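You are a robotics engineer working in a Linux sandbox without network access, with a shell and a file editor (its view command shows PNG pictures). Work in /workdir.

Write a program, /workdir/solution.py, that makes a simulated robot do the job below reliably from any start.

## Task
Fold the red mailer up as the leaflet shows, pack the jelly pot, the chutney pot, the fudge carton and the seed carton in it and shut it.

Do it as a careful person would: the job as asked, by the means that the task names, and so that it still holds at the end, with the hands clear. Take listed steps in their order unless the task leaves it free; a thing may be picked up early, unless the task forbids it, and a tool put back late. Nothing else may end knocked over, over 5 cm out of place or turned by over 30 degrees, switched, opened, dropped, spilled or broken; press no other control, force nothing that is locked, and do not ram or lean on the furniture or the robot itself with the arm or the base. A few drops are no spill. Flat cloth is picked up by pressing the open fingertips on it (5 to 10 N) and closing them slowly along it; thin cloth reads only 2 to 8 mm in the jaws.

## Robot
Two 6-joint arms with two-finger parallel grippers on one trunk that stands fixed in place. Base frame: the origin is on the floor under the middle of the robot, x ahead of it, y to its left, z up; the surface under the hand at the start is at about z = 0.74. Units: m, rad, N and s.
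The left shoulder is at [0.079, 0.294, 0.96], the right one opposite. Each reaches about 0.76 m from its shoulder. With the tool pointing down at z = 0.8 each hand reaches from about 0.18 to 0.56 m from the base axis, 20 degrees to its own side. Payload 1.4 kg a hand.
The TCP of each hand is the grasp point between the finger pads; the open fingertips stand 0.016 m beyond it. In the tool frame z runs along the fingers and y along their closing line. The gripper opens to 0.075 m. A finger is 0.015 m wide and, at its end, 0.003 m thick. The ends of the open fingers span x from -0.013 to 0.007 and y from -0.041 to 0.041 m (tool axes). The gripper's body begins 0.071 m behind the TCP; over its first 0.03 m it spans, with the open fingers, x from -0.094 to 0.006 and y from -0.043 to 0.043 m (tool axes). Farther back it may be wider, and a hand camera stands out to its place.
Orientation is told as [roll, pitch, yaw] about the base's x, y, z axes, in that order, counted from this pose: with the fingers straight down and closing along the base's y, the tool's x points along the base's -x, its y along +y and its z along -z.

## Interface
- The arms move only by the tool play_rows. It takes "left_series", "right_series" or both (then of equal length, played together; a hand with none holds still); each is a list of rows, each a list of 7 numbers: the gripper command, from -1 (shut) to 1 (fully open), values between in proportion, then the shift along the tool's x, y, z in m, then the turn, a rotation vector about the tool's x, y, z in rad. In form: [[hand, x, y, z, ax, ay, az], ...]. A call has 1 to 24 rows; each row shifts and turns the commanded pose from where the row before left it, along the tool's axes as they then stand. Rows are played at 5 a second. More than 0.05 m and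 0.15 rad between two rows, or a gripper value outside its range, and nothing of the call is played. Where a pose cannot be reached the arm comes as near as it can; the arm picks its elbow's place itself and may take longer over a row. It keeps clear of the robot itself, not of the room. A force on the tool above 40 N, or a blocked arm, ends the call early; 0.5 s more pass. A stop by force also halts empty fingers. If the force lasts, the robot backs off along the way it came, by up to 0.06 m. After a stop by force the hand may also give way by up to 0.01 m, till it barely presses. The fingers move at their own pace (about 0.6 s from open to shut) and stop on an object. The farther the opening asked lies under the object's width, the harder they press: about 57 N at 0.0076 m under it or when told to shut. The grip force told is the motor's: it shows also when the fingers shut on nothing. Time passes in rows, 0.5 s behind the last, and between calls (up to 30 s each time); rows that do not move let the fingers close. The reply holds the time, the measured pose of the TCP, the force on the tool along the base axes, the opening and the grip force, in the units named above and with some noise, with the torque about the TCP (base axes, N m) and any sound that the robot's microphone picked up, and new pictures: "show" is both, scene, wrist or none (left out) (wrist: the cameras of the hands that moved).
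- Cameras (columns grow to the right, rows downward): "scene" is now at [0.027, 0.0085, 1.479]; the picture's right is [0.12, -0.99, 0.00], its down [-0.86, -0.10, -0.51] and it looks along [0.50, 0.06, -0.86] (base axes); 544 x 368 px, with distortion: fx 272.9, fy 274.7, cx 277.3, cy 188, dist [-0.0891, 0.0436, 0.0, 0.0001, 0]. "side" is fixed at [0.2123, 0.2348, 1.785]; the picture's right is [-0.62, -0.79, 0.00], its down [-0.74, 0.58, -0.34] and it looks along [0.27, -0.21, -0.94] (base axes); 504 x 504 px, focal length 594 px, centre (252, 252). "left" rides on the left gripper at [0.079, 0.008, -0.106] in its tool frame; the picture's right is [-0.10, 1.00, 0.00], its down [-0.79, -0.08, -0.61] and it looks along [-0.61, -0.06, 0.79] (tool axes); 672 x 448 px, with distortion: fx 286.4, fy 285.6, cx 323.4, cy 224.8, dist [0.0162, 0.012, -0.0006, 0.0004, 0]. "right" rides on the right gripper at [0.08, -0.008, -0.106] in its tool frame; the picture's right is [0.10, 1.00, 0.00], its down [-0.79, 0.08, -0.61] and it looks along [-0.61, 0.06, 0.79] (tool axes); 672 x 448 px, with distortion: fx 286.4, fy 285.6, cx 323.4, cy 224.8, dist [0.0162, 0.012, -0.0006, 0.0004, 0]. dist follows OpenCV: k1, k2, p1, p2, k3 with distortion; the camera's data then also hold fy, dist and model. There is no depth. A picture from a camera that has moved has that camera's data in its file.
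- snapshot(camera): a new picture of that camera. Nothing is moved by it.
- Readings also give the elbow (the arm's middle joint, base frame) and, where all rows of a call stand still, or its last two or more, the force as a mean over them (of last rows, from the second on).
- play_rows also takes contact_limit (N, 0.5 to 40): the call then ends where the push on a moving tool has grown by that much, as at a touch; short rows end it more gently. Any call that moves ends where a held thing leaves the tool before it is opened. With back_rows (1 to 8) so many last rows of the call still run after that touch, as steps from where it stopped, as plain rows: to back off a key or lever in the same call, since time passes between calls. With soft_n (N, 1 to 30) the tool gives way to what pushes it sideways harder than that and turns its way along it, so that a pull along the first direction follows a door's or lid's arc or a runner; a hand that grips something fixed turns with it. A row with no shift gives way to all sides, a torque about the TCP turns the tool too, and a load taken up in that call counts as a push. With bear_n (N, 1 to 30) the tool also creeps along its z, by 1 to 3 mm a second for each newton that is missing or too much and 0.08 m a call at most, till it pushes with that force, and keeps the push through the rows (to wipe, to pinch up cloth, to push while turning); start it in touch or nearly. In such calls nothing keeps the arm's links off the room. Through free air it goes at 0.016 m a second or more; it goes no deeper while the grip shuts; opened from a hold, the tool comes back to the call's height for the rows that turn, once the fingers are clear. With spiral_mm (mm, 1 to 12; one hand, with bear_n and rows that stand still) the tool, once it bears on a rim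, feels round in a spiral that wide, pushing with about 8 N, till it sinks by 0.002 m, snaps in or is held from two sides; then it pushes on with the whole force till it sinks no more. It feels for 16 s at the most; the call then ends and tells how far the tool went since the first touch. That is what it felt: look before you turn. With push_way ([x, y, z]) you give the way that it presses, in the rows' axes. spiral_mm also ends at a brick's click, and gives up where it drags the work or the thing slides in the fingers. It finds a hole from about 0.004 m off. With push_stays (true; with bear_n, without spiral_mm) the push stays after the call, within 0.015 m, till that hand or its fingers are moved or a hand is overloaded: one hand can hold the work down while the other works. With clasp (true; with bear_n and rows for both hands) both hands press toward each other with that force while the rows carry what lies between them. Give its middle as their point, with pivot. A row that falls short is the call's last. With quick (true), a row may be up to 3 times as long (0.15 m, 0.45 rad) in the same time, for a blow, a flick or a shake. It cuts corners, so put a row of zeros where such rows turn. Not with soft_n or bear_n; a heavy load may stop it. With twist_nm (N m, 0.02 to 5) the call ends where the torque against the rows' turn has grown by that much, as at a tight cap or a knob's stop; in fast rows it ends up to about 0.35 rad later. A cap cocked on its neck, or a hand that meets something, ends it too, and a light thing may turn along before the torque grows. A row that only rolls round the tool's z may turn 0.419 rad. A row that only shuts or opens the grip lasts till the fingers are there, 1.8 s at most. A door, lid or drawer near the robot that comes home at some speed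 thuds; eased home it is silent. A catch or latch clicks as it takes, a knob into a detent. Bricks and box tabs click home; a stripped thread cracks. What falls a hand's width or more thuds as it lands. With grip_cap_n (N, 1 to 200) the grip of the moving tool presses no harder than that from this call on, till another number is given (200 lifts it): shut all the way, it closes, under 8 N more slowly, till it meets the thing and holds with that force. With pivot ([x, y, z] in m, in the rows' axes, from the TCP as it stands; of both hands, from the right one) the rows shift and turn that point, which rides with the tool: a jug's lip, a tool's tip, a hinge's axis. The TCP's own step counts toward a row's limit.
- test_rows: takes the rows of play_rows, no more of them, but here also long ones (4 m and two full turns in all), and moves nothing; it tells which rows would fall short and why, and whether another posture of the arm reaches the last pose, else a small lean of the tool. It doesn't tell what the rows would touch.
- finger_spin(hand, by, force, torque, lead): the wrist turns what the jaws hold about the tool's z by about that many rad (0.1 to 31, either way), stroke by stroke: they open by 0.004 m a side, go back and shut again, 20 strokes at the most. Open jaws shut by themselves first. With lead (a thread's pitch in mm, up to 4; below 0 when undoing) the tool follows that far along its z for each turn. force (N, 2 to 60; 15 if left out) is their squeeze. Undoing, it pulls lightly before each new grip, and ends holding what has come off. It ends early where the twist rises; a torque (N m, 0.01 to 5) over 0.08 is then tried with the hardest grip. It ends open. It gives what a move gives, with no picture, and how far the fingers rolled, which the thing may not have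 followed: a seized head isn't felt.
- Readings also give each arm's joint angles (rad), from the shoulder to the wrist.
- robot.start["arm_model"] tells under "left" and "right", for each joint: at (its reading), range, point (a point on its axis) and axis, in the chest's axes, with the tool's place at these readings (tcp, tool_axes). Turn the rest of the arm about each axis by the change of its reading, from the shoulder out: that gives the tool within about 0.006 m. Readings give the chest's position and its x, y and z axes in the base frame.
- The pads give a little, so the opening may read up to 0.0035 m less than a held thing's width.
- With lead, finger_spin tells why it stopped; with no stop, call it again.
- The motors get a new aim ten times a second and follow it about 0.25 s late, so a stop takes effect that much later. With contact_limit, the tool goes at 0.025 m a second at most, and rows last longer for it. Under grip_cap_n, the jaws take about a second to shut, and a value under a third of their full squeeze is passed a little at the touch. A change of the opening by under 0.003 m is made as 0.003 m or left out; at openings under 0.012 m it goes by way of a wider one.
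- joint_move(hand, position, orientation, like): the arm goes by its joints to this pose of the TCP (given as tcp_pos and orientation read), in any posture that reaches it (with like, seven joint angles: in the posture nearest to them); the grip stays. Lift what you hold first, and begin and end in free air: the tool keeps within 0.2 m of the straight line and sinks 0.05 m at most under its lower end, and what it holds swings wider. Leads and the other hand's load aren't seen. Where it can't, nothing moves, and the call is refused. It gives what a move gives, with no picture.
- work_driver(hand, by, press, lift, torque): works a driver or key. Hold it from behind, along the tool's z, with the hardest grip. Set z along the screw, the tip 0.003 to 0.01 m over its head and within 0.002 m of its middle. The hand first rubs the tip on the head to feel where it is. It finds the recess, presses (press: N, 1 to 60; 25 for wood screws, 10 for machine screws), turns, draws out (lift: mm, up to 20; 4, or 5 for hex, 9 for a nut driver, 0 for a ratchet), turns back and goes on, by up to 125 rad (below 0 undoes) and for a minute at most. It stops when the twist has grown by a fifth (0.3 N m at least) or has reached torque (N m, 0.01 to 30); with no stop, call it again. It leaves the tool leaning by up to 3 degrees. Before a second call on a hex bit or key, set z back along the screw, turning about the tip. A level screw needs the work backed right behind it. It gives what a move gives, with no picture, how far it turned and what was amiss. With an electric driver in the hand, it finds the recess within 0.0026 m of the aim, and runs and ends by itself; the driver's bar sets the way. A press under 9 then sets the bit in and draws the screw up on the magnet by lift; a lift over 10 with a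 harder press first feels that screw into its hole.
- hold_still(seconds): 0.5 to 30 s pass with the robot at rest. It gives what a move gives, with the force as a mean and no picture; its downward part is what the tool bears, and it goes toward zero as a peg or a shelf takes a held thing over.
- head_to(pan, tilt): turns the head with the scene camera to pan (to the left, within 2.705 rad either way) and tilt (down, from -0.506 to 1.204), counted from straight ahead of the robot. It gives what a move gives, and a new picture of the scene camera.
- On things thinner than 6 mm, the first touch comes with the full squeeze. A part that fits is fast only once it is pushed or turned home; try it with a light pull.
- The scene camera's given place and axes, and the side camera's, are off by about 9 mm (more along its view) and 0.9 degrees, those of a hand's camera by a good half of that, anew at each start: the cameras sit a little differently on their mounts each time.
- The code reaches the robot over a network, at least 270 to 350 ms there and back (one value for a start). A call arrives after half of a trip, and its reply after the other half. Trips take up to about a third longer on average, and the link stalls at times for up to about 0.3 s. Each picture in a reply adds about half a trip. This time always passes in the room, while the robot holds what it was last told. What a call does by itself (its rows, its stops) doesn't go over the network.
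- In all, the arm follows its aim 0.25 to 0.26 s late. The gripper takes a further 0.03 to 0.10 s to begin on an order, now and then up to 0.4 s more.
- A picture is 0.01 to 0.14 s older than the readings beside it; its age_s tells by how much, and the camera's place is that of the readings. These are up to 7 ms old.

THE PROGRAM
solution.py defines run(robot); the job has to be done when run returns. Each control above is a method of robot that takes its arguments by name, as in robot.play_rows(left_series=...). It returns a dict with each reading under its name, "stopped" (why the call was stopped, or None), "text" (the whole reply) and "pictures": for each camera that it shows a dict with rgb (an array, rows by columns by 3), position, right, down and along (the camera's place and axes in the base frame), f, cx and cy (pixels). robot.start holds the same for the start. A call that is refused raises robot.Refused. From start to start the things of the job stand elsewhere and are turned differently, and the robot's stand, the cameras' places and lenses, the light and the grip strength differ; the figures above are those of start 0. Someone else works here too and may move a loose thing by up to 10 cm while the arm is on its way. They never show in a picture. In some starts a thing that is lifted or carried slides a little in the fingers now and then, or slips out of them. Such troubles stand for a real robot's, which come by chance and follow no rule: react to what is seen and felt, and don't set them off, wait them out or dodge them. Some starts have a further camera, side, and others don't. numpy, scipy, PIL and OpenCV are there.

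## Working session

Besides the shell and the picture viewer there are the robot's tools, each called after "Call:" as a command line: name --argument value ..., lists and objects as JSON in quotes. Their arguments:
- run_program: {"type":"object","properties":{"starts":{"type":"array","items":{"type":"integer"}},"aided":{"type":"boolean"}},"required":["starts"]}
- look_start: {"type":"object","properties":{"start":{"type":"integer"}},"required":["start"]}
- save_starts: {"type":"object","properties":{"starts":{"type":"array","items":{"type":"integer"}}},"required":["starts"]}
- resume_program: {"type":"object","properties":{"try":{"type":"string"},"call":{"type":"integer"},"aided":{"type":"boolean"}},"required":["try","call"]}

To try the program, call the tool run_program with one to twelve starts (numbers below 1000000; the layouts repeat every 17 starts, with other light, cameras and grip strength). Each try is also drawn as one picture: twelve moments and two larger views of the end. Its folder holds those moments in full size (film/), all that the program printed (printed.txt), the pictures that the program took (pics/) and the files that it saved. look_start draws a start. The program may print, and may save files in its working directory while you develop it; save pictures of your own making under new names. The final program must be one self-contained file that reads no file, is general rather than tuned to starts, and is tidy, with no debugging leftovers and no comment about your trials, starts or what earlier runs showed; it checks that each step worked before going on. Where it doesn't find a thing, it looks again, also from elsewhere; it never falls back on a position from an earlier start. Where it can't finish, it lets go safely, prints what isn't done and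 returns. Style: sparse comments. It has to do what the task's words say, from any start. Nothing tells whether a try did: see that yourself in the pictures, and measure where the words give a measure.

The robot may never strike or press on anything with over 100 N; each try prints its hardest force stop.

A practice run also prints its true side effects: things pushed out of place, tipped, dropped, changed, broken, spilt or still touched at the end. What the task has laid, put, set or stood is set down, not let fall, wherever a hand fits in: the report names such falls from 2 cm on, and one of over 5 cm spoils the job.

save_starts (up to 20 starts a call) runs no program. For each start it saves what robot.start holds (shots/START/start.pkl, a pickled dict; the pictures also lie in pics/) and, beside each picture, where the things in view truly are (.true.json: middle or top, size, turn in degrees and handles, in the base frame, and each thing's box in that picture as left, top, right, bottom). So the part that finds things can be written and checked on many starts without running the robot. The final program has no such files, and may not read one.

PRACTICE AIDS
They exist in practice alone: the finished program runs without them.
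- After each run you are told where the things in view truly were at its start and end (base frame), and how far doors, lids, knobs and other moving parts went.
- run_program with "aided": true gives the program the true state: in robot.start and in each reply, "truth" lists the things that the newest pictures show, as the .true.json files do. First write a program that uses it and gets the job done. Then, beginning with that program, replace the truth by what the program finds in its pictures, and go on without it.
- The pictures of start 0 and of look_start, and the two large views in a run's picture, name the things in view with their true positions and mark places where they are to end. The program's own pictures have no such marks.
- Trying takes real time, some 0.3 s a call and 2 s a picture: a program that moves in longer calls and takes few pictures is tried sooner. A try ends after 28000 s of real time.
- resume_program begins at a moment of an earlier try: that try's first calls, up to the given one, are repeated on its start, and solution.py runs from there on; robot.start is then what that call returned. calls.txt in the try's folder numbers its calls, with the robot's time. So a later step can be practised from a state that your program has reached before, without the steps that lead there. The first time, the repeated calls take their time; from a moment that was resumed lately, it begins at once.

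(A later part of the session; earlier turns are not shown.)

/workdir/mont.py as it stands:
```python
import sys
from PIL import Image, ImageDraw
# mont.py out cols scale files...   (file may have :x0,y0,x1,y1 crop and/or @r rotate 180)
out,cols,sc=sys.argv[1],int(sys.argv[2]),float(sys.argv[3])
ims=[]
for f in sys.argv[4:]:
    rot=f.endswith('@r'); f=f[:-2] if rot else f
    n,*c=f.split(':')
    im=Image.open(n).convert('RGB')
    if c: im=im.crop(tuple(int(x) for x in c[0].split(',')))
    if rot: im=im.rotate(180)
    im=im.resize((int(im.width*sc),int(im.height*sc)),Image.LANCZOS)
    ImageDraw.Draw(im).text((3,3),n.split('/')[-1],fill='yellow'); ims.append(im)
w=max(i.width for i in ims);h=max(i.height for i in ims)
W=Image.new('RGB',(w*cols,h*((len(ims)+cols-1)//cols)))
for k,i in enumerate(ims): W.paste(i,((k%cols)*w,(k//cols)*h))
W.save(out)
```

View /workdir/tmp/a.png

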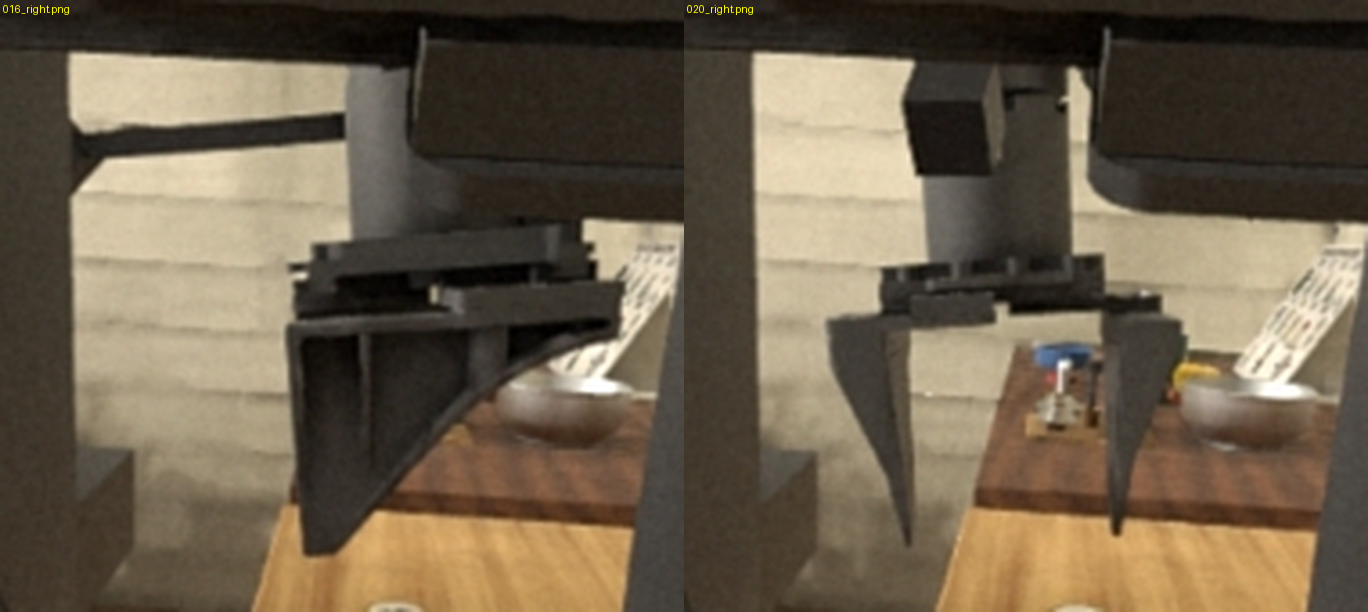

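View /workdir/tmp/b.png

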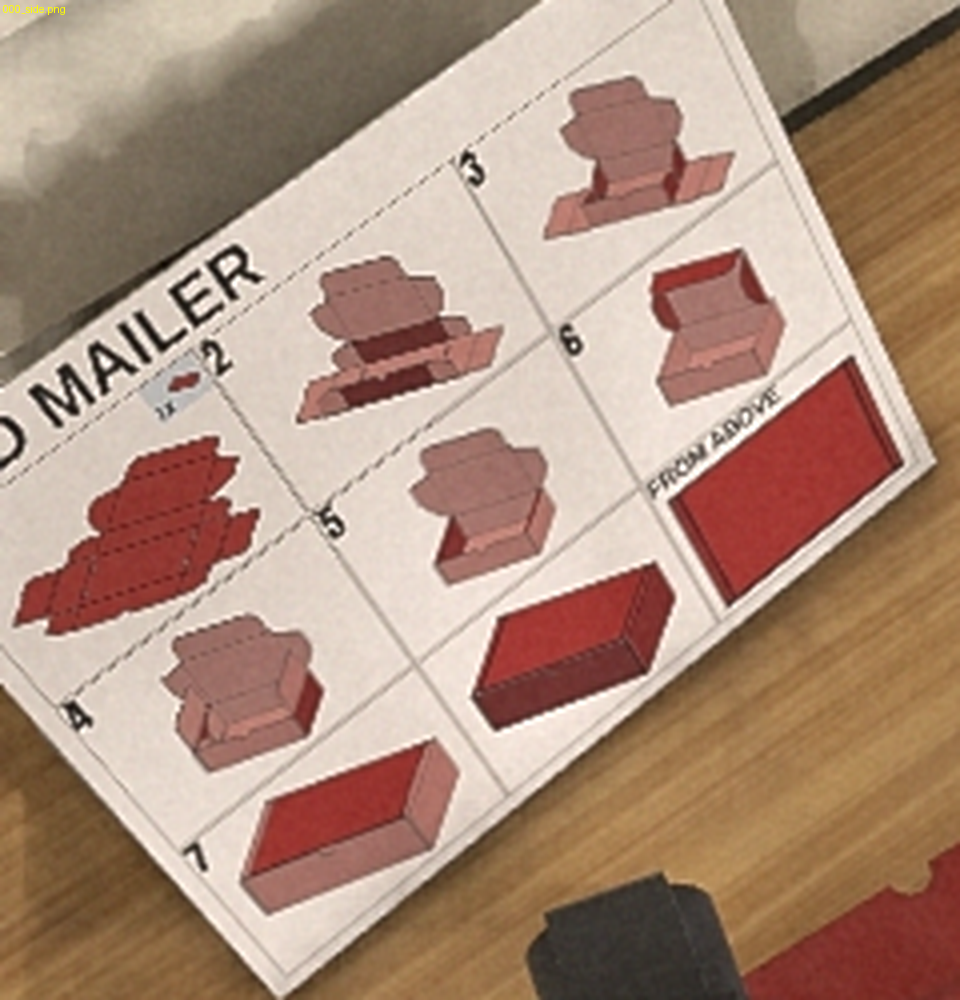

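View /workdir/runs/002_start1/film.png

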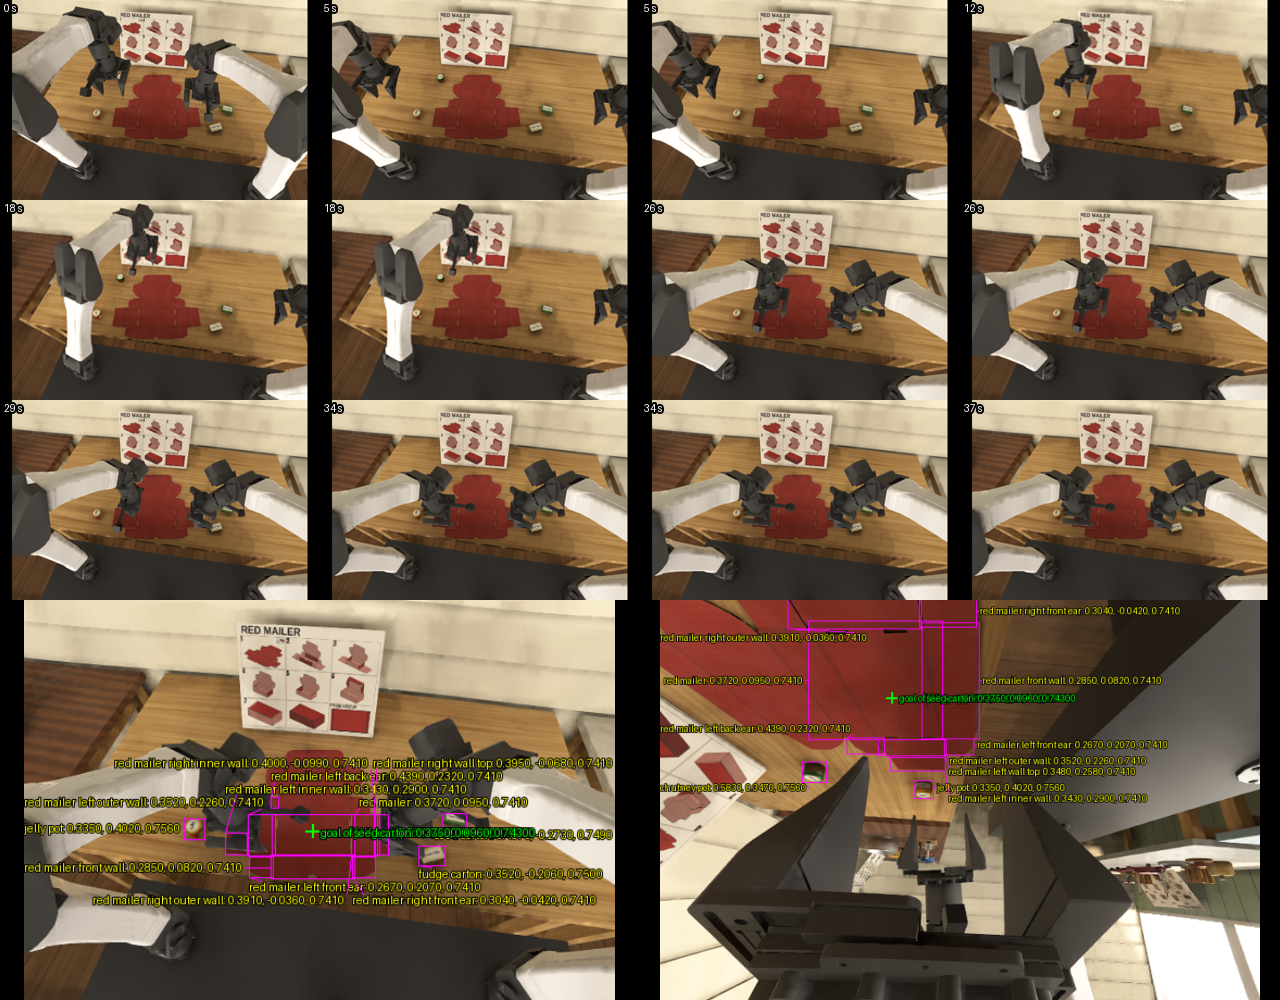

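```bash
cd /workdir; python3 - <<'E'
import pickle, numpy as np
from scipy.spatial.transform import Rotation as Rot
np.set_printoptions(precision=4,suppress=True,linewidth=200)
for s in (0,5,9):
  d=pickle.load(open(f'shots/{s}/start.pkl','rb'))
  for h in('left','right'):
    m=d['arm_model'][h]
    P=np.array(m['point']);A=np.array(m['axis']);q=np.array(m['at']);t=np.array(m['tcp']);T=np.array(m['tool_axes']).T
    # go to zero config, j5=pi/2
    q0=np.array([0,0,0,np.pi/2,0,np.pi/2,0])
    for j in range(6,-1,-1):
        if j==2: continue
        R=Rot.from_rotvec(A[j]/np.linalg.norm(A[j])*(q0[j]-q[j])).as_matrix()
        for k in range(j+1,7):
            P[k]=P[j]+R@(P[k]-P[j]);A[k]=R@A[k]
        t=P[j]+R@(t-P[j]);T=R@T
    if s==0: print(h,'\n',np.c_[P,A],'\n',T)
    print(t)
    Rt=Rot.from_euler('xyz',d[h+'_orientation']).as_matrix()@np.diag([-1,1,-1]); c=d['pictures'][h]
    print('cam',Rt.T@(c['position']-d[h+'_tcp_pos']),Rt.T@c['right'],Rt.T@c['along'])
E
python3 -c "
from PIL import Image
print(Image.open('/workdir/runs/002_start1/film/03_12s.png').size)"; which gcc g++ cc; python3 -c "import mujoco" ; python3 -c "import matplotlib"; python3 -c "import cv2,scipy,numpy; print(cv2.__version__,scipy.__version__,numpy.__version__)"
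```

```text
left 
 [[ 0.06    0.3    -0.0409  0.      0.     -1.    ]
 [ 0.08    0.3     0.     -0.      1.      0.    ]
 [ 0.08    0.3     0.      0.      0.      0.    ]
 [ 0.08    0.3     0.264  -0.      1.     -0.    ]
 [ 0.325   0.3     0.324  -0.      1.     -0.    ]
 [ 0.3991  0.3     0.3635 -0.     -0.      1.    ]
 [ 0.4343  0.3001  0.324  -1.     -0.0001 -0.    ]] 
 [[ 0.0001 -0.0001  1.    ]
 [ 0.0001  1.      0.0001]
 [-1.      0.      0.    ]]
[0.5653 0.3    0.28  ]
cam [ 0.0796  0.0069 -0.1064] [-0.0955  0.9954 -0.0004] [-0.6082 -0.0581  0.7916]
right 
 [[ 0.06   -0.3    -0.0409  0.      0.      1.    ]
 [ 0.08   -0.3    -0.      0.      1.      0.    ]
 [ 0.08   -0.3    -0.      0.      0.      0.    ]
 [ 0.08   -0.3     0.2639  0.      1.      0.    ]
 [ 0.325  -0.3     0.324   0.      1.      0.    ]
 [ 0.399  -0.3     0.3635 -0.0001  0.     -1.    ]
 [ 0.4343 -0.3001  0.324   1.      0.0001 -0.0001]] 
 [[-0.     -0.0001  1.    ]
 [ 0.0001  1.      0.0001]
 [-1.      0.0001 -0.0001]]
[ 0.5653 -0.3     0.28  ]
cam [ 0.0796 -0.0074 -0.1065] [ 0.0992  0.9951 -0.0018] [-0.6094  0.0622  0.7904]
[0.5653 0.3    0.28  ]
cam [ 0.0794  0.0085 -0.1064] [-0.0978  0.9952  0.001 ] [-0.6087 -0.0605  0.7911]
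[ 0.5653 -0.2999  0.2799]
cam [ 0.0794 -0.0079 -0.1064] [0.096  0.9954 0.0013] [-0.6087  0.0577  0.7913]
[0.5654 0.3    0.28  ]
cam [ 0.08    0.0071 -0.1063] [-0.0979  0.9952 -0.0032] [-0.6093 -0.0574  0.7909]
[ 0.5653 -0.3     0.28  ]
cam [ 0.0793 -0.0074 -0.1066] [ 0.0967  0.9953 -0.0019] [-0.6103  0.0608  0.79  ]
(640, 400)
4.12.0 1.16.1 2.3.5which: no gcc in (/usr/local/sbin:/usr/local/bin:/usr/sbin:/usr/bin:/sbin:/bin)
which: no g++ in (/usr/local/sbin:/usr/local/bin:/usr/sbin:/usr/bin:/sbin:/bin)
which: no cc in (/usr/local/sbin:/usr/local/bin:/usr/sbin:/usr/bin:/sbin:/bin)
Traceback (most recent call last):
  File "<string>", line 1, in <module>
    import matplotlib
ModuleNotFoundError: No module named 'matplotlib'
```

```bash
cd /workdir; python3 -c "import mujoco; print(mujoco.__version__)"
cat > src/kin.py <<'E'
import numpy as np
import cv2
from scipy.spatial.transform import Rotation as Rot

R0 = np.diag([-1., 1., -1.])
SIDE = {'left': 1., 'right': -1.}
Q_LO = np.array([-2.583, -1.536, 0.035, -1.536, 0.035, -2.059])
Q_HI = np.array([3.019, 2.059, 3.054, 1.536, 3.107, 2.059])


def vec(*a):
    return np.array(a, float)


def unit(v):
    v = np.asarray(v, float)
    return v / np.linalg.norm(v)


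def rotv(v):
    return cv2.Rodrigues(np.asarray(v, float))[0]


def logr(R):
    return Rot.from_matrix(R).as_rotvec()


def rx(deg):
    return rotv([np.radians(deg), 0, 0])


def ry(deg):
    return rotv([0, np.radians(deg), 0])


def rz(deg):
    return rotv([0, 0, np.radians(deg)])


def wrap(a, half=np.pi):
    return (a + half) % (2 * half) - half


def fk(hand, q, links=False):
    s = SIDE[hand]
    pts = [(.06, .3 * s, .96), (.08, .3 * s, .96), (.08, .3 * s, 1.224), (.325, .3 * s, 1.284),
           (.399, .3 * s, 1.284), (.399, .3 * s, 1.284)]
    axes = [(0, 0, -s), (0, 1, 0), (0, 1, 0), (0, 1, 0), (0, 0, s), (-s, 0, 0)]
    R, t, out = np.eye(3), np.zeros(3), []
    for p, a, d in zip(pts, axes, np.asarray(q) - [0, 0, np.pi / 2, 0, np.pi / 2, 0]):
        p, J = np.array(p), rotv(np.array(a) * d)
        out.append((R @ p + t, R @ np.array(a, float)))
        t = t + R @ (p - J @ p)
        R = R @ J
    pose = R @ vec(.5653, .3 * s, 1.24) + t, R @ np.array([[0, 0, 1.], [0, 1, 0], [-1, 0, 0]])
    return (*pose, out) if links else pose


def ik(hand, p, R):
    """Joint angles for a TCP pose and the least room left to a joint's end (rad, below 0: out of reach)."""
    s = SIDE[hand]
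    w = p + R @ vec(-.044, 0, -.1663) - vec(.06, .3 * s, .96)
    az = np.arctan2(w[1], w[0])
    T = rotv([0, 0, -az]) @ R
    z = T[:, 2]
    side = np.arcsin(np.clip(z[1], -1, 1))
    pitch = np.arctan2(-z[2], z[0])
    X = rotv([0, 0, -side]) @ rotv([0, -pitch, 0]) @ T[:, 1]
    roll = np.arctan2(X[2], X[1])
    r, h = np.hypot(w[0], w[1]) - .02 - .074 * np.cos(pitch), w[2] + .074 * np.sin(pitch)
    a, b, d = .264, np.hypot(.245, .06), np.hypot(r, h)
    over = max(0., d - (a + b))
    d = min(d, a + b - 1e-9)
    q2 = np.arctan2(r, h) - np.arccos(np.clip((a * a + d * d - b * b) / (2 * a * d), -1, 1))
    q3 = np.pi - np.arccos(np.clip((a * a + b * b - d * d) / (2 * a * b), -1, 1)) + np.arctan2(.06, .245)
    q = vec(-s * az, q2, q3, pitch - q2 - q3 + np.pi / 2, np.pi / 2 + s * side, -s * roll)
    room = min((q - Q_LO).min(), (Q_HI - q).min(), q3 - .45 - 10 * over)
    return q, room
E
python3 - <<'E'
import sys; sys.path.insert(0,'/workdir/src')
from kin import *
np.set_printoptions(precision=3,suppress=True)
for h,q,p,o in [('left',[0.382, -0.157, 2.297, 0.885, 1.618, 1.946],[0.2904, 0.1714, 0.9006],[-0.125, 0.0, 1.567]),('right',[0.599, -0.026, 2.007, 0.799, 1.094, -0.871],[0.2974, -0.082, 0.949],[0.009, -0.588, 1.555])]:
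    P,R=fk(h,q); print(P,Rot.from_matrix(R@R0).as_euler('xyz'), ik(h,np.array(p),Rot.from_euler('xyz',o).as_matrix()@R0))
E
```

```text
3.10.0
[0.29  0.172 0.901] [-0.126 -0.001  1.567] (array([ 0.383, -0.156,  2.297,  0.885,  1.617,  1.947]), np.float64(0.11176536728915054))
[ 0.297 -0.082  0.949] [ 0.007 -0.59   1.557] (array([ 0.599, -0.024,  2.006,  0.801,  1.095, -0.871]), np.float64(0.7353549342207291))
```

```bash
cd /workdir; cat > src/xlib.py <<'E'
import time
np.set_printoptions(precision=4, suppress=True, linewidth=200)
TIP = vec(0, 0, .016)
def axes(z, x):
    z = unit(z); x = np.array(x, float); x = unit(x - z * (x @ z))
    return np.c_[x, np.cross(z, x), z]
STD=('t:','left_','right_','chest','head','left joints','right joints')
class X:
    def __init__(s, robot):
        s.robot = robot; s.r = robot.start
        s.cmd = {h: s.pose(h) for h in SIDE}
        s.g = {h: 1. if s.r[h+'_finger_gap']>.07 else (-1. if s.r[h+'_finger_gap']<.004 else s.r[h+'_finger_gap']/.0375-1) for h in SIDE}
        s.T = {}; s.n=0; s.o=np.zeros(3); s.M=np.eye(3)
        s.note(s.r); s.frame()
    def frame(s):
        if 'red mailer' in s.T:
            m = s.T['red mailer']; s.o = vec(*m['centre'][:2], .74); s.M = rz(m['yaw'])
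    def note(s, r):
        s.fresh=set()
        for t in r.get('truth') or []: s.T[t['name']] = t; s.fresh.add(t['name'])
    def pose(s, h):
        return np.array(s.r[h + '_tcp_pos']), Rot.from_euler('xyz', s.r[h + '_orientation']).as_matrix() @ R0
    def tip(s,h,off=TIP):
        p,R=s.pose(h); return s.M.T@(p+R@off-s.o)
    def W(s, tip, z, x, off=TIP):
        R = s.M @ axes(z, x); return s.o + s.M @ np.array(tip, float) - R @ off, R
    def rows(s, h, way, step, turn):
        p, R = s.cmd[h]; g = s.g[h]; out = []
        for w in way:
            p1, R1 = w[0], w[1]; g1 = w[2] if len(w) > 2 else g
            rv = logr(R.T @ R1)
            n = int(max(1, np.ceil(np.linalg.norm(p1 - p) / step - 1e-6), np.ceil(np.linalg.norm(rv) / turn - 1e-6)))
            for i in range(1, n + 1):
                out.append((p + (p1 - p) * i / n, R @ rotv(rv * i / n), g1))
            p, R, g = p1, R1, g1
        worst=min((ik(h,a,b)[1],i) for i,(a,b,c) in enumerate(out))
        if worst[0]<0.02: print('  !! reach',h,worst,ik(h,*out[worst[1]][:2])[0])
        return out
    def go(s, left=None, right=None, step=.03, turn=.12, tag='', quiet=False, **kw):
        ser = {h: s.rows(h, w, step, turn) for h, w in (('left', left), ('right', right)) if w}
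        n = max(len(v) for v in ser.values())
        for h in ser: ser[h] += [ser[h][-1]] * (n - len(ser[h]))
        show=kw.pop('show',None)
        for k in range(0, n, 24):
            a = dict(kw)
            if show and k+24>=n: a['show']=show
            for h, v in ser.items():
                rr = []; p, R = s.cmd[h]
                for p1, R1, g in v[k:k + 24]:
                    rr.append([float(x) for x in (g, *(R.T @ (p1 - p)), *logr(R.T @ R1))]); p, R = p1, R1
                a[h + '_series'] = rr; s.cmd[h] = (p, R); s.g[h] = g
            s.r = s.robot.play_rows(**a); s.n+=1; s.note(s.r)
            extra = [l for l in s.r['text'].split('\n') if l and not l.startswith(STD)]
            if extra or s.r['stopped']: print('  >>', s.r['stopped'], extra)
            if s.r['stopped'] or 'bear_n' in kw:
                for h in ser: s.cmd[h] = s.pose(h)
            if s.r['stopped']: break
        if not quiet: s.say(tag, list(ser))
        return s.r
    def ang(s):
        ab = lambda k: ''.join(w[0] for w in k.split()[2:])
        return ' '.join(f"{ab(k)}={t['now']:.0f}{'' if k in s.fresh else '?'}" for k, t in s.T.items() if 'now' in t and abs(t['now']) > .5)
    def say(s, tag, hands=SIDE):
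        m = s.T.get('red mailer')
        o = f"#{s.n} {tag} "
        for h in hands:
            e = s.M.T@(s.pose(h)[0] - s.cmd[h][0])
            o += f"{h[0]}: tip{np.round(s.tip(h)*1e3,1)} e{np.round(e*1e3,1)} F{np.round(s.M.T@s.r.get(h+'_mean force',s.r[h+'_contact_force']),1)} gap{s.r[h+'_finger_gap']*1e3:.1f} "
        if m: o += f"| M{np.round(s.M.T@(vec(*m['centre'])-s.o)*1e3)} y{m['yaw']} t{m['tilt']} | {s.ang()}"
        print(o)
    def snap(s, *cams):
        for c in cams:
            r = s.robot.snapshot(camera=c); s.n+=1; s.note(r)
        return r
def sd(a): return np.sin(np.radians(a))
def cd(a): return np.cos(np.radians(a))
E
cat > mk.sh <<'E'
#!/bin/bash
# mk.sh exp.py : experiment build
cat /workdir/src/kin.py /workdir/src/xlib.py "$@" > /workdir/solution.py
E
chmod +x mk.sh; mkdir -p exp; cat > exp/e1.py <<'E'
def run(robot):
    x=X(robot); W=x.W
    x.go(left=[W((-.25,0,.2),(0,0,-1),(0,-1,0))],right=[W((.3,0,.15),(0,0,-1),(0,-1,0))],show='scene')
    Z,Xx=(sd(20),0,-cd(20)),(0,-1,0)
    x.go(left=[(*W((-.05,0,.1),Z,Xx),-1),W((-.05,0,.025),Z,Xx)],show='wrist')
    for z in (.016,.012,.008,.004,0,-.004,-.008,-.012):
        x.go(left=[W((-.05,0,z),Z,Xx)]*3,tag=f'z{z}')
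    x.go(left=[x.cmd['left']]*3,show='wrist')
    x.go(left=[x.cmd['left']]*3)
    for a in (45,):
        Z=(-sd(a),0,-cd(a))
        x.go(right=[(*W((.245,0,.1),Z,Xx),-1),W((.245,0,.02),Z,Xx)],show='wrist')
        for z in (.012,.008,.004,0,-.004):
            x.go(right=[W((.245,0,z),Z,Xx)]*3,tag=f'z{z}')
        x.snap('right','side')
        for u in (.235,.23,.225,.22,.215,.21):
            x.go(right=[W((u,0,-.004),Z,Xx)]*3,tag=f'u{u}')
        x.snap('right','side')
        for z in (0,.004,.008,.012,.02,.03):
            x.go(right=[W((.21,0,z),Z,Xx)]*3,tag=f'z{z}')
        x.snap('right','side')
E
./mk.sh exp/e1.py
```

```text
(no output)
```

Call:
run_program --starts '[1]' --aided true

```text
start 1: the program ran to its end; ended at 52 s after 36 calls; force stops 0; side effects: gift mailer is still touched; picture: runs/003_start1/film.png
truly, at the start (base frame, m): red mailer middle [0.372, 0.095, 0.741], turned -82.0 degrees; jelly pot middle [0.335, 0.402, 0.756], turned 21.0 degrees; red mailer inside top [0.375, 0.096, 0.743], turned -82.0 degrees; chutney pot middle [0.583, 0.347, 0.756], turned 109.0 degrees; fudge carton middle [0.352, -0.206, 0.75], turned -67.0 degrees; seed carton middle [0.467, -0.273, 0.749], turned -97.0 degrees; red mailer right front ear middle [0.304, -0.042, 0.741], turned to -0.0 degrees (shut 90.0, open 0.0); red mailer right wall top middle [0.395, -0.068, 0.741], turned to 0.0 degrees (shut 90.0, open 0.0); red mailer right inner wall middle [0.4, -0.099, 0.741], turned to 0.0 degrees (shut 90.0, open 0.0); red mailer right outer wall middle [0.391, -0.036, 0.741], turned to -0.0 degrees (shut 90.0, open 0.0); red mailer right back ear middle [0.476, -0.017, 0.741], turned to 0.0 degrees (shut 90.0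, open 0.0); red mailer front wall middle [0.285, 0.082, 0.741], turned to 0.0 degrees (shut 90.0, open 0.0); red mailer left wall top middle [0.348, 0.258, 0.741], turned to 0.0 degrees (shut 90.0, open 0.0); red mailer left outer wall middle [0.352, 0.226, 0.741], turned to -0.0 degrees (shut 90.0, open 0.0); red mailer left front ear middle [0.267, 0.207, 0.741], turned to -0.0 degrees (shut 90.0, open 0.0); red mailer left inner wall middle [0.343, 0.29, 0.741], turned to 0.0 degrees (shut 90.0, open 0.0)
truly, at the end (base frame, m): red mailer middle [0.372, 0.095, 0.741], turned -82.0 degrees; jelly pot middle [0.335, 0.402, 0.756], turned 21.0 degrees; red mailer inside top [0.376, 0.095, 0.743], turned -82.0 degrees; chutney pot middle [0.583, 0.347, 0.756], turned 109.0 degrees; fudge carton middle [0.352, -0.206, 0.75], turned -67.0 degrees; seed carton middle [0.467, -0.273, 0.749], turned -97.0 degrees; red mailer right inner wall middle [0.4, -0.1, 0.742], turned to 0.0 degrees (shut 90.0, open 0.0); red mailer right wall top middle [0.395, -0.068, 0.742], turned to 0.0 degrees (shut 90.0, open 0.0); red mailer left outer wall middle [0.352, 0.226, 0.742], turned to 0.0 degrees (shut 90.0, open 0.0); red mailer right outer wall middle [0.391, -0.036, 0.742], turned to 0.0 degrees (shut 90.0, open 0.0); red mailer back wall middle [0.459, 0.108, 0.742], turned to 0.0 degrees (shut 90.0, open 0.0); red mailer left back ear middle [0.439, 0.232, 0.742], turned to 0.0 degrees (shut 90.0, open 0.0); red mailer left wall top middle [0.348, 0.258, 0.742], turned to -0.0 degrees (shut 90.0, open 0.0); red mailer front wall middle [0.285, 0.082, 0.742], turned to 0.0 degrees (shut 90.0, open 0.0); red mailer left front ear middle [0.267, 0.207, 0.742], turned to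 0.0 degrees (shut 90.0, open 0.0); red mailer right back ear middle [0.476, -0.017, 0.742], turned to 0.0 degrees (shut 90.0, open 0.0)
truly, parts that move: red mailer right front ear turns from 90 (shut) to 0 (open) degrees: -0 at the start, -0 to -0 on the way, -0 at the end; red mailer right wall top turns from 90 (shut) to 0 (open) degrees: 0 at the start, 0 to 0 on the way, 0 at the end; red mailer right inner wall turns from 90 (shut) to 0 (open) degrees: 0 at the start, 0 to 0 on the way, 0 at the end; red mailer right outer wall turns from 90 (shut) to 0 (open) degrees: -0 at the start, -0 to -0 on the way, 0 at the end; red mailer right back ear turns from 90 (shut) to 0 (open) degrees: 0 at the start, 0 to 0 on the way, 0 at the end; red mailer front wall turns from 90 (shut) to 0 (open) degrees: 0 at the start, 0 to 0 on the way, 0 at the end; red mailer left wall top turns from 90 (shut) to 0 (open) degrees: 0 at the start, 0 to 0 on the way, -0 at the end; red mailer left outer wall turns from 90 (shut) to 0 (open) degrees: -0 at the start, -0 to -0 on the way, 0 at the end
1.] y-82.0 t0 | 
#7 z0 l: tip[-49.6   3.6   3.1] e[0.4 3.4 3.1] F[ 0.1 -0.1  2. ] gap0.0 | M[0. 0. 1.] y-82.0 t0 | 
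#8 z-0.004 l: tip[-49.7   3.7   0.6] e[0.3 3.5 4.6] F[-0.4 -1.4  3.6] gap0.0 | M[0. 0. 1.] y-82.0 t0 | 
#9 z-0.008 l: tip[-49.7   3.7   0.2] e[0.3 3.5 8.2] F[-1.1 -0.9  5.8] gap0.0 | M[0. 0. 1.] y-82.0 t0 | 
#10 z-0.012 l: tip[-49.1   3.4  -0.2] e[ 0.8  3.3 11.8] F[-1.7 -0.8  7.5] gap0.0 | M[0. 0. 1.] y-82.0 t0 | 
#11  l: tip[-49.1   3.4  -0.2] e[ 0.8  3.3 11.8] F[-1.6 -0.8  7.5] gap0.0 | M[0. 0. 1.] y-82.0 t0 | 
#12  l: tip[-49.1   3.4  -0.2] e[ 0.8  3.3 11.8] F[-1.8 -0.9  7.5] gap0.0 | M[0. 0. 1.] y-82.0 t0 | 
#13  r: tip[245.1   4.   24.8] e[0.  3.9 4.9] F[0.1 1.1 1.4] gap0.0 | M[0. 0. 1.] y-82.0 t0 | 
#14 z0.012 r: tip[245.5   2.2  16.8] e[0.4 2.2 4.9] F[-0.5  0.   1.4] gap0.0 | M[0. 0. 1.] y-82.0 t0 | 
#15 z0.008 r: tip[245.8   2.1  12. ] e[0.7 2.1 4.1] F[-0.8 -1.3  1.8] gap0.0 | M[0. 0. 1.] y-82.0 t0 | 
#16 z0.004 r: tip[245.5   2.6   8.5] e[0.3 2.5 4.6] F[-0.3 -0.8  1.8] gap0.0 | M[0. 0. 1.] y-82.0 t0 | 
#17 z0 r: tip[245.3   2.1   4.4] e[0.2 2.  4.5] F[-0.5 -1.1  2.1] gap0.0 | M[0. 0. 1.] y-82.0 t0 | 
#18 z-0.004 r: tip[244.9   2.6   3.1] e[-0.2  2.5  7.2] F[ 0.2 -0.6  3.5] gap0.0 | M[0. 0. 1.] y-82.0 t0 | 
#21 u0.235 r: tip[242.3   3.2   3.1] e[7.2 3.1 7.2] F[ 3.3 -0.3  4.3] gap0.0 | M[0. 0. 1.] y-82.0 t0 | 
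#22 u0.23 r: tip[240.6   4.    3.2] e[10.6  3.8  7.3] F[5.6 2.1 4. ] gap0.0 | M[0. 0. 1.] y-82.0 t0 | 
#23 u0.225 r: tip[237.1   5.    3.2] e[12.1  4.8  7.3] F[6.9 2.8 4.6] gap0.0 | M[0. 0. 1.] y-82.0 t0 | 
#24 u0.22 r: tip[232.9   6.1   3.4] e[12.9  5.8  7.5] F[7.7 2.9 4.7] gap0.0 | M[0. 0. 1.] y-82.0 t0 | 
#25 u0.215 r: tip[227.7   7.5   3.5] e[12.6  7.1  7.6] F[7.2 3.8 4.4] gap0.0 | M[0. 0. 1.] y-82.0 t0 | 
#26 u0.21 r: tip[223.2   8.    3.7] e[13.1  7.5  7.8] F[6.9 3.1 4.1] gap0.0 | M[0. 0. 1.] y-82.0 t0 | 
#29 z0 r: tip[222.1   8.2   3.9] e[12.   7.8  4. ] F[6.  2.4 2.3] gap0.0 | M[0. 0. 1.] y-82.0 t0 | 
#30 z0.004 r: tip[222.2   8.2   4.1] e[12.1  7.8  0.2] F[5.9 4.  0.6] gap0.0 | M[0. 0. 1.] y-82.0 t0 | 
#31 z0.008 r: tip[222.    8.    4.3] e[11.8  7.6 -3.5] F[ 5.4  4.7 -0.7] gap0.0 | M[0. 0. 1.] y-82.0 t0 | 
#32 z0.012 r: tip[222.    6.4   4.7] e[11.7  6.  -7. ] F[ 4.5  3.9 -2.3] gap0.0 | M[0. 0. 1.] y-82.0 t0 | 
#33 z0.02 r: tip[212.3   0.3  11.5] e[ 2.1  0.3 -8.3] F[ 0.5  3.  -2.7] gap0.0 | M[0. 0. 1.] y-82.0 t0 | 
#34 z0.03 r: tip[212.5   0.   22.5] e[ 2.4  0.1 -7.3] F[ 0.6  3.7 -2.2] gap0.0 | M[0. 0. 1.] y-82.0 t0 |
```

```bash
cd /workdir; ls runs/003_start1/pics/*.png | xargs -n1 basename | tr '\n' ' '; P=runs/003_start1/pics; F=($(ls $P/*_right.png)); python3 mont.py tmp/a.png 2 2.2 ${F[1]}:170,90,470,290 ${F[2]}:170,90,470,290 ${F[3]}:170,90,470,290 $(ls $P/*_left.png | tail -1):170,90,470,290
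```

```text
000_left.png 000_right.png 000_scene.png 000_side.png 001_scene.png 002_left.png 013_left.png 016_right.png 023_right.png 024_side.png 033_right.png 034_side.png 043_right.png 044_side.png 
```

View /workdir/tmp/a.png

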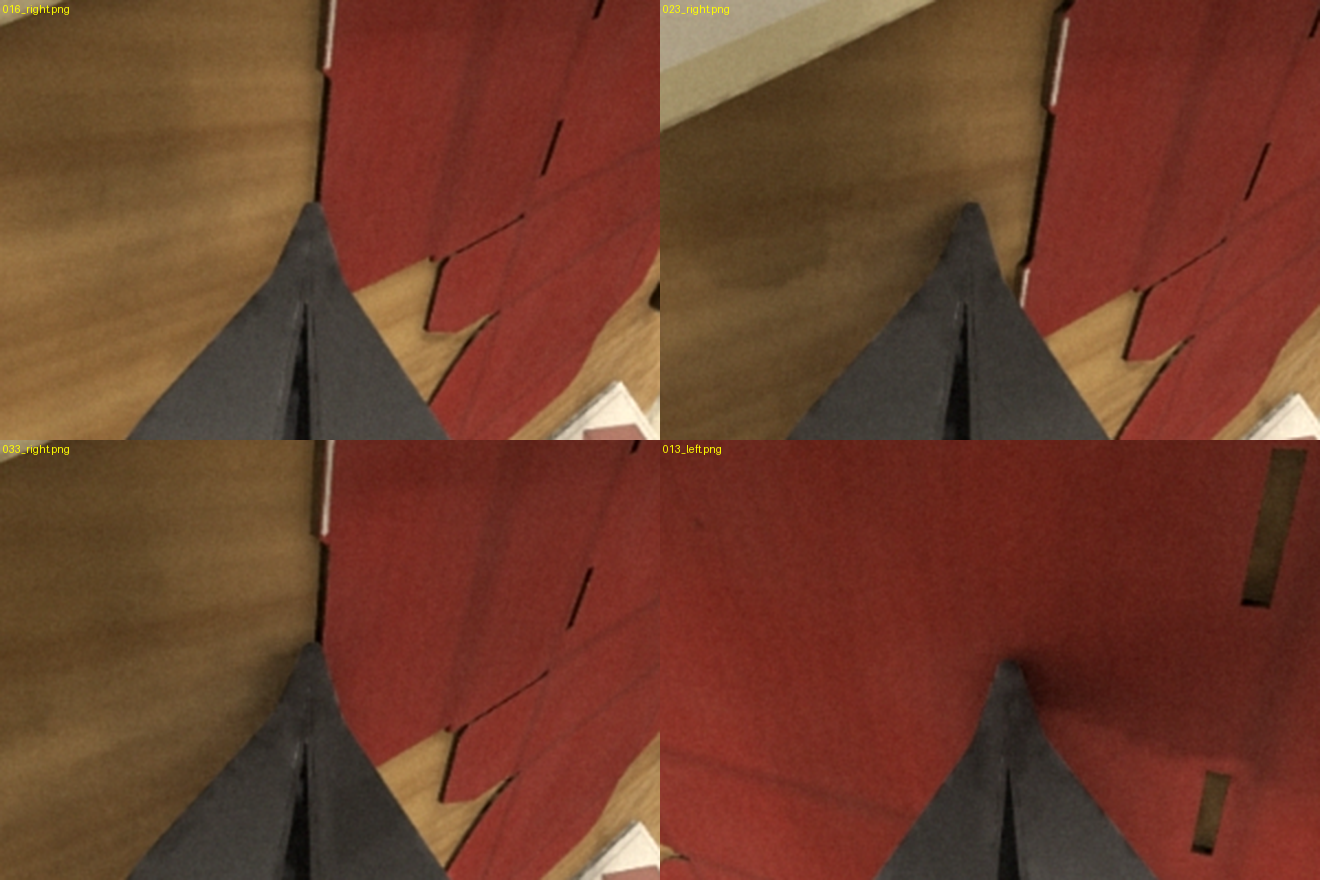

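```bash
cd /workdir; cat > exp/e2.py <<'E'
def run(robot):
    x=X(robot); W=x.W
    x.go(left=[W((-.25,0,.2),(0,0,-1),(0,-1,0))],right=[W((.3,0,.15),(0,0,-1),(0,-1,0))],show='scene',quiet=True)
    Z,Xx=(sd(20),0,-cd(20)),(0,-1,0)
    x.go(left=[(*W((-.05,0,.1),Z,Xx),-1),W((-.05,0,.025),Z,Xx)],quiet=True)
    x.go(left=[W((-.05,0,-.016),Z,Xx)],step=.008)
    a=15
    Z=(-sd(a),0,-cd(a))
    x.go(right=[(*W((.24,0,.1),Z,Xx),-1),W((.24,0,.02),Z,Xx)],quiet=True)
    x.go(right=[W((.24,0,-.004),Z,Xx)],step=.005)
    for u in (.225,.215,.21,.205):
        x.go(right=[W((u,0,-.002),Z,Xx)]*2,step=.005,tag=f'u{u}')
    x.snap('right')
    for z in (.004,.01,.015,.02,.03):
        x.go(right=[W((.205,0,z),Z,Xx)]*2,step=.005,tag=f'z{z}')
    x.snap('right','side')
E
./mk.sh exp/e2.py
```

```text
(no output)
```

Call:
run_program --starts '[1]' --aided true

```text
start 1: the program ran to its end; ended at 26 s after 17 calls; force stops 0; side effects: gift mailer is still touched; gift mailer right inner is still touched; picture: runs/004_start1/film.png
truly, at the start (base frame, m): red mailer middle [0.372, 0.095, 0.741], turned -82.0 degrees; jelly pot middle [0.335, 0.402, 0.756], turned 21.0 degrees; red mailer inside top [0.375, 0.096, 0.743], turned -82.0 degrees; chutney pot middle [0.583, 0.347, 0.756], turned 109.0 degrees; fudge carton middle [0.352, -0.206, 0.75], turned -67.0 degrees; seed carton middle [0.467, -0.273, 0.749], turned -97.0 degrees; red mailer right front ear middle [0.304, -0.042, 0.741], turned to -0.0 degrees (shut 90.0, open 0.0); red mailer right wall top middle [0.395, -0.068, 0.741], turned to 0.0 degrees (shut 90.0, open 0.0); red mailer right inner wall middle [0.4, -0.099, 0.741], turned to 0.0 degrees (shut 90.0, open 0.0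); red mailer right outer wall middle [0.391, -0.036, 0.741], turned to -0.0 degrees (shut 90.0, open 0.0); red mailer right back ear middle [0.476, -0.017, 0.741], turned to 0.0 degrees (shut 90.0, open 0.0); red mailer front wall middle [0.285, 0.082, 0.741], turned to 0.0 degrees (shut 90.0, open 0.0); red mailer left wall top middle [0.348, 0.258, 0.741], turned to 0.0 degrees (shut 90.0, open 0.0); red mailer left outer wall middle [0.352, 0.226, 0.741], turned to -0.0 degrees (shut 90.0, open 0.0); red mailer left front ear middle [0.267, 0.207, 0.741], turned to -0.0 degrees (shut 90.0, open 0.0); red mailer left inner wall middle [0.343, 0.29, 0.741], turned to 0.0 degrees (shut 90.0, open 0.0)
truly, at the end (base frame, m): red mailer middle [0.372, 0.095, 0.741], turned -82.0 degrees; jelly pot middle [0.335, 0.402, 0.756], turned 21.0 degrees; red mailer inside top [0.376, 0.096, 0.743], turned -82.0 degrees; chutney pot middle [0.583, 0.347, 0.756], turned 109.0 degrees; fudge carton middle [0.352, -0.206, 0.75], turned -67.0 degrees; seed carton middle [0.467, -0.273, 0.749], turned -97.0 degrees; red mailer right inner wall middle [0.4, -0.099, 0.754], turned to 3.4 degrees (shut 90.0, open 0.0); red mailer right wall top middle [0.395, -0.068, 0.748], turned to 3.8 degrees (shut 90.0, open 0.0); red mailer left outer wall middle [0.352, 0.226, 0.741], turned to 0.0 degrees (shut 90.0, open 0.0); red mailer right outer wall middle [0.391, -0.036, 0.744], turned to 5.4 degrees (shut 90.0, open 0.0); red mailer back wall middle [0.459, 0.108, 0.741], turned to 0.0 degrees (shut 90.0, open 0.0); red mailer left back ear middle [0.439, 0.232, 0.741], turned to 0.0 degrees (shut 90.0, open 0.0); red mailer left wall top middle [0.348, 0.258, 0.742], turned to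 -0.0 degrees (shut 90.0, open 0.0); red mailer front wall middle [0.285, 0.082, 0.741], turned to 0.0 degrees (shut 90.0, open 0.0); red mailer left front ear middle [0.267, 0.207, 0.741], turned to 0.0 degrees (shut 90.0, open 0.0); red mailer right front ear middle [0.304, -0.042, 0.742], turned to -0.0 degrees (shut 90.0, open 0.0)
truly, parts that move: red mailer right front ear turns from 90 (shut) to 0 (open) degrees: -0 at the start, -0 to -0 on the way, -0 at the end; red mailer right wall top turns from 90 (shut) to 0 (open) degrees: 0 at the start, 0 to 3.8 on the way, 3.8 at the end; red mailer right inner wall turns from 90 (shut) to 0 (open) degrees: 0 at the start, 0 to 3.4 on the way, 3.4 at the end; red mailer right outer wall turns from 90 (shut) to 0 (open) degrees: -0 at the start, -0 to 5.4 on the way, 5.4 at the end; red mailer right back ear turns from 90 (shut) to 0 (open) degrees: 0 at the start, 0 to 0 on the way, 0 at the end; red mailer front wall turns from 90 (shut) to 0 (open) degrees: 0 at the start, 0 to 0 on the way, 0 at the end; red mailer left wall top turns from 90 (shut) to 0 (open) degrees: 0 at the start, 0 to 0 on the way, -0 at the end; red mailer left outer wall turns from 90 (shut) to 0 (open) degrees: -0 at the start, -0 to -0 on the way, 0 at the end
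#3  l: tip[-49.1   3.7  -0.7] e[ 0.7  3.7 15.3] F[-4.1 -2.9 10.1] gap0.0 | M[0. 0. 1.] y-82.0 t0 | 
#5  r: tip[240.7   3.6   1.3] e[0.6 3.4 5.3] F[ 0.3 -0.6  2.8] gap0.0 | M[0. 0. 1.] y-82.0 t0 | 
#6 u0.225 r: tip[226.3   0.2   1.9] e[1.1 0.1 3.9] F[ 0.5 -2.5  1.1] gap0.0 | M[0. 0. 1.] y-82.0 t0 | 
#7 u0.215 r: tip[221.8   0.1   1.5] e[ 6.6 -0.   3.5] F[ 3.2 -3.5  1.4] gap0.0 | M[0. 0. 1.] y-82.0 t0 | 
#8 u0.21 r: tip[221.5   0.1   1.5] e[11.1  0.1  3.6] F[ 3.9 -3.3  2.3] gap0.0 | M[0. 0. 1.] y-82.0 t0 | 
#9 u0.205 r: tip[221.3  -0.2   1.5] e[15.6 -0.3  3.6] F[ 4.4 -4.4  3.5] gap0.0 | M[0. 0. 1.] y-82.0 t0 | 
#11 z0.004 r: tip[221.3  -0.2   2. ] e[15.6 -0.3 -1.9] F[ 4.7 -2.4  0.5] gap0.0 | M[0. 0. 1.] y-82.0 t0 | 
#12 z0.01 r: tip[221.3  -0.1   3.2] e[15.5 -0.1 -6.7] F[ 3.7 -0.2 -0.8] gap0.0 | M[0. 0. 1.] y-82.0 t0 | row=1
#13 z0.015 r: tip[221.2  -0.2   4.6] e[ 15.5  -0.2 -10.3] F[ 3.9  0.8 -3.2] gap0.0 | M[0. 0. 1.] y-82.0 t0 | row=1
#14 z0.02 r: tip[221.1  -0.1   9.8] e[ 15.3  -0.  -10.1] F[ 3.7  1.  -1. ] gap0.0 | M[0. 0. 1.] y-82.0 t0 | rwt=1 riw=1 row=3
#15 z0.03 r: tip[219.7  -0.1  20.8] e[14.  -0.2 -9.1] F[ 3.8  0.5 -1.6] gap0.0 | M[0. 0. 1.] y-82.0 t0 | rwt=4 riw=3 row=5
```

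```bash
cd /workdir; cat > exp/e3.py <<'E'
def run(robot):
    x=X(robot); W=x.W
    x.go(left=[W((-.25,0,.2),(0,0,-1),(0,-1,0))],right=[W((.3,0,.15),(0,0,-1),(0,-1,0))],show='scene',quiet=True)
    Z,Xx=(sd(30),0,-cd(30)),(0,-1,0)
    x.go(left=[(*W((-.09,0.04,.1),Z,Xx),-1),W((-.09,0.04,.025),Z,Xx)],quiet=True)
    x.go(left=[W((-.09,0.04,-.016),Z,Xx)],step=.008)
    def P(th,r,tilt,u=.05,dz=0): return W((u,-.059-r*cd(th),.0015+r*sd(th)+dz),(0,sd(tilt),-cd(tilt)),(1,0,0))
    x.go(right=[(*P(0,.07,15,dz=.1),-1),P(0,.07,15,dz=.02)],quiet=True)
    x.go(right=[P(0,.07,15,dz=-.005)],step=.005)
    x.go(right=[P(0,.045,15,dz=-.003)],step=.005)
    x.go(right=[P(0,.045,15,dz=.02)],step=.005,show='both')
    x.go(right=[P(30,.045,25,dz=.005),P(45,.045,40)],step=.005,show='both')
    for th in (60,90,110,130,150,170):
        x.go(right=[P(t,.045,max(0,min(40,130-t))) for t in range(40,th+1,10)],step=.01,tag=f'to{th}')
        x.go(right=[x.cmd['right']]*3,show='wrist')
        x.go(right=[P(t,.045,max(0,min(40,130-t))) for t in range(th,39,-10)]+[P(20,.07,40)],step=.01,tag='back')
        x.go(right=[x.cmd['right']]*10,show='wrist')
        x.go(right=[P(15,.045,40)],step=.01,quiet=True)
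    robot.hold_still(seconds=20)
    x.go(right=[x.cmd['right']]*10,show='both')
E
./mk.sh exp/e3.py
```

```text
(no output)
```

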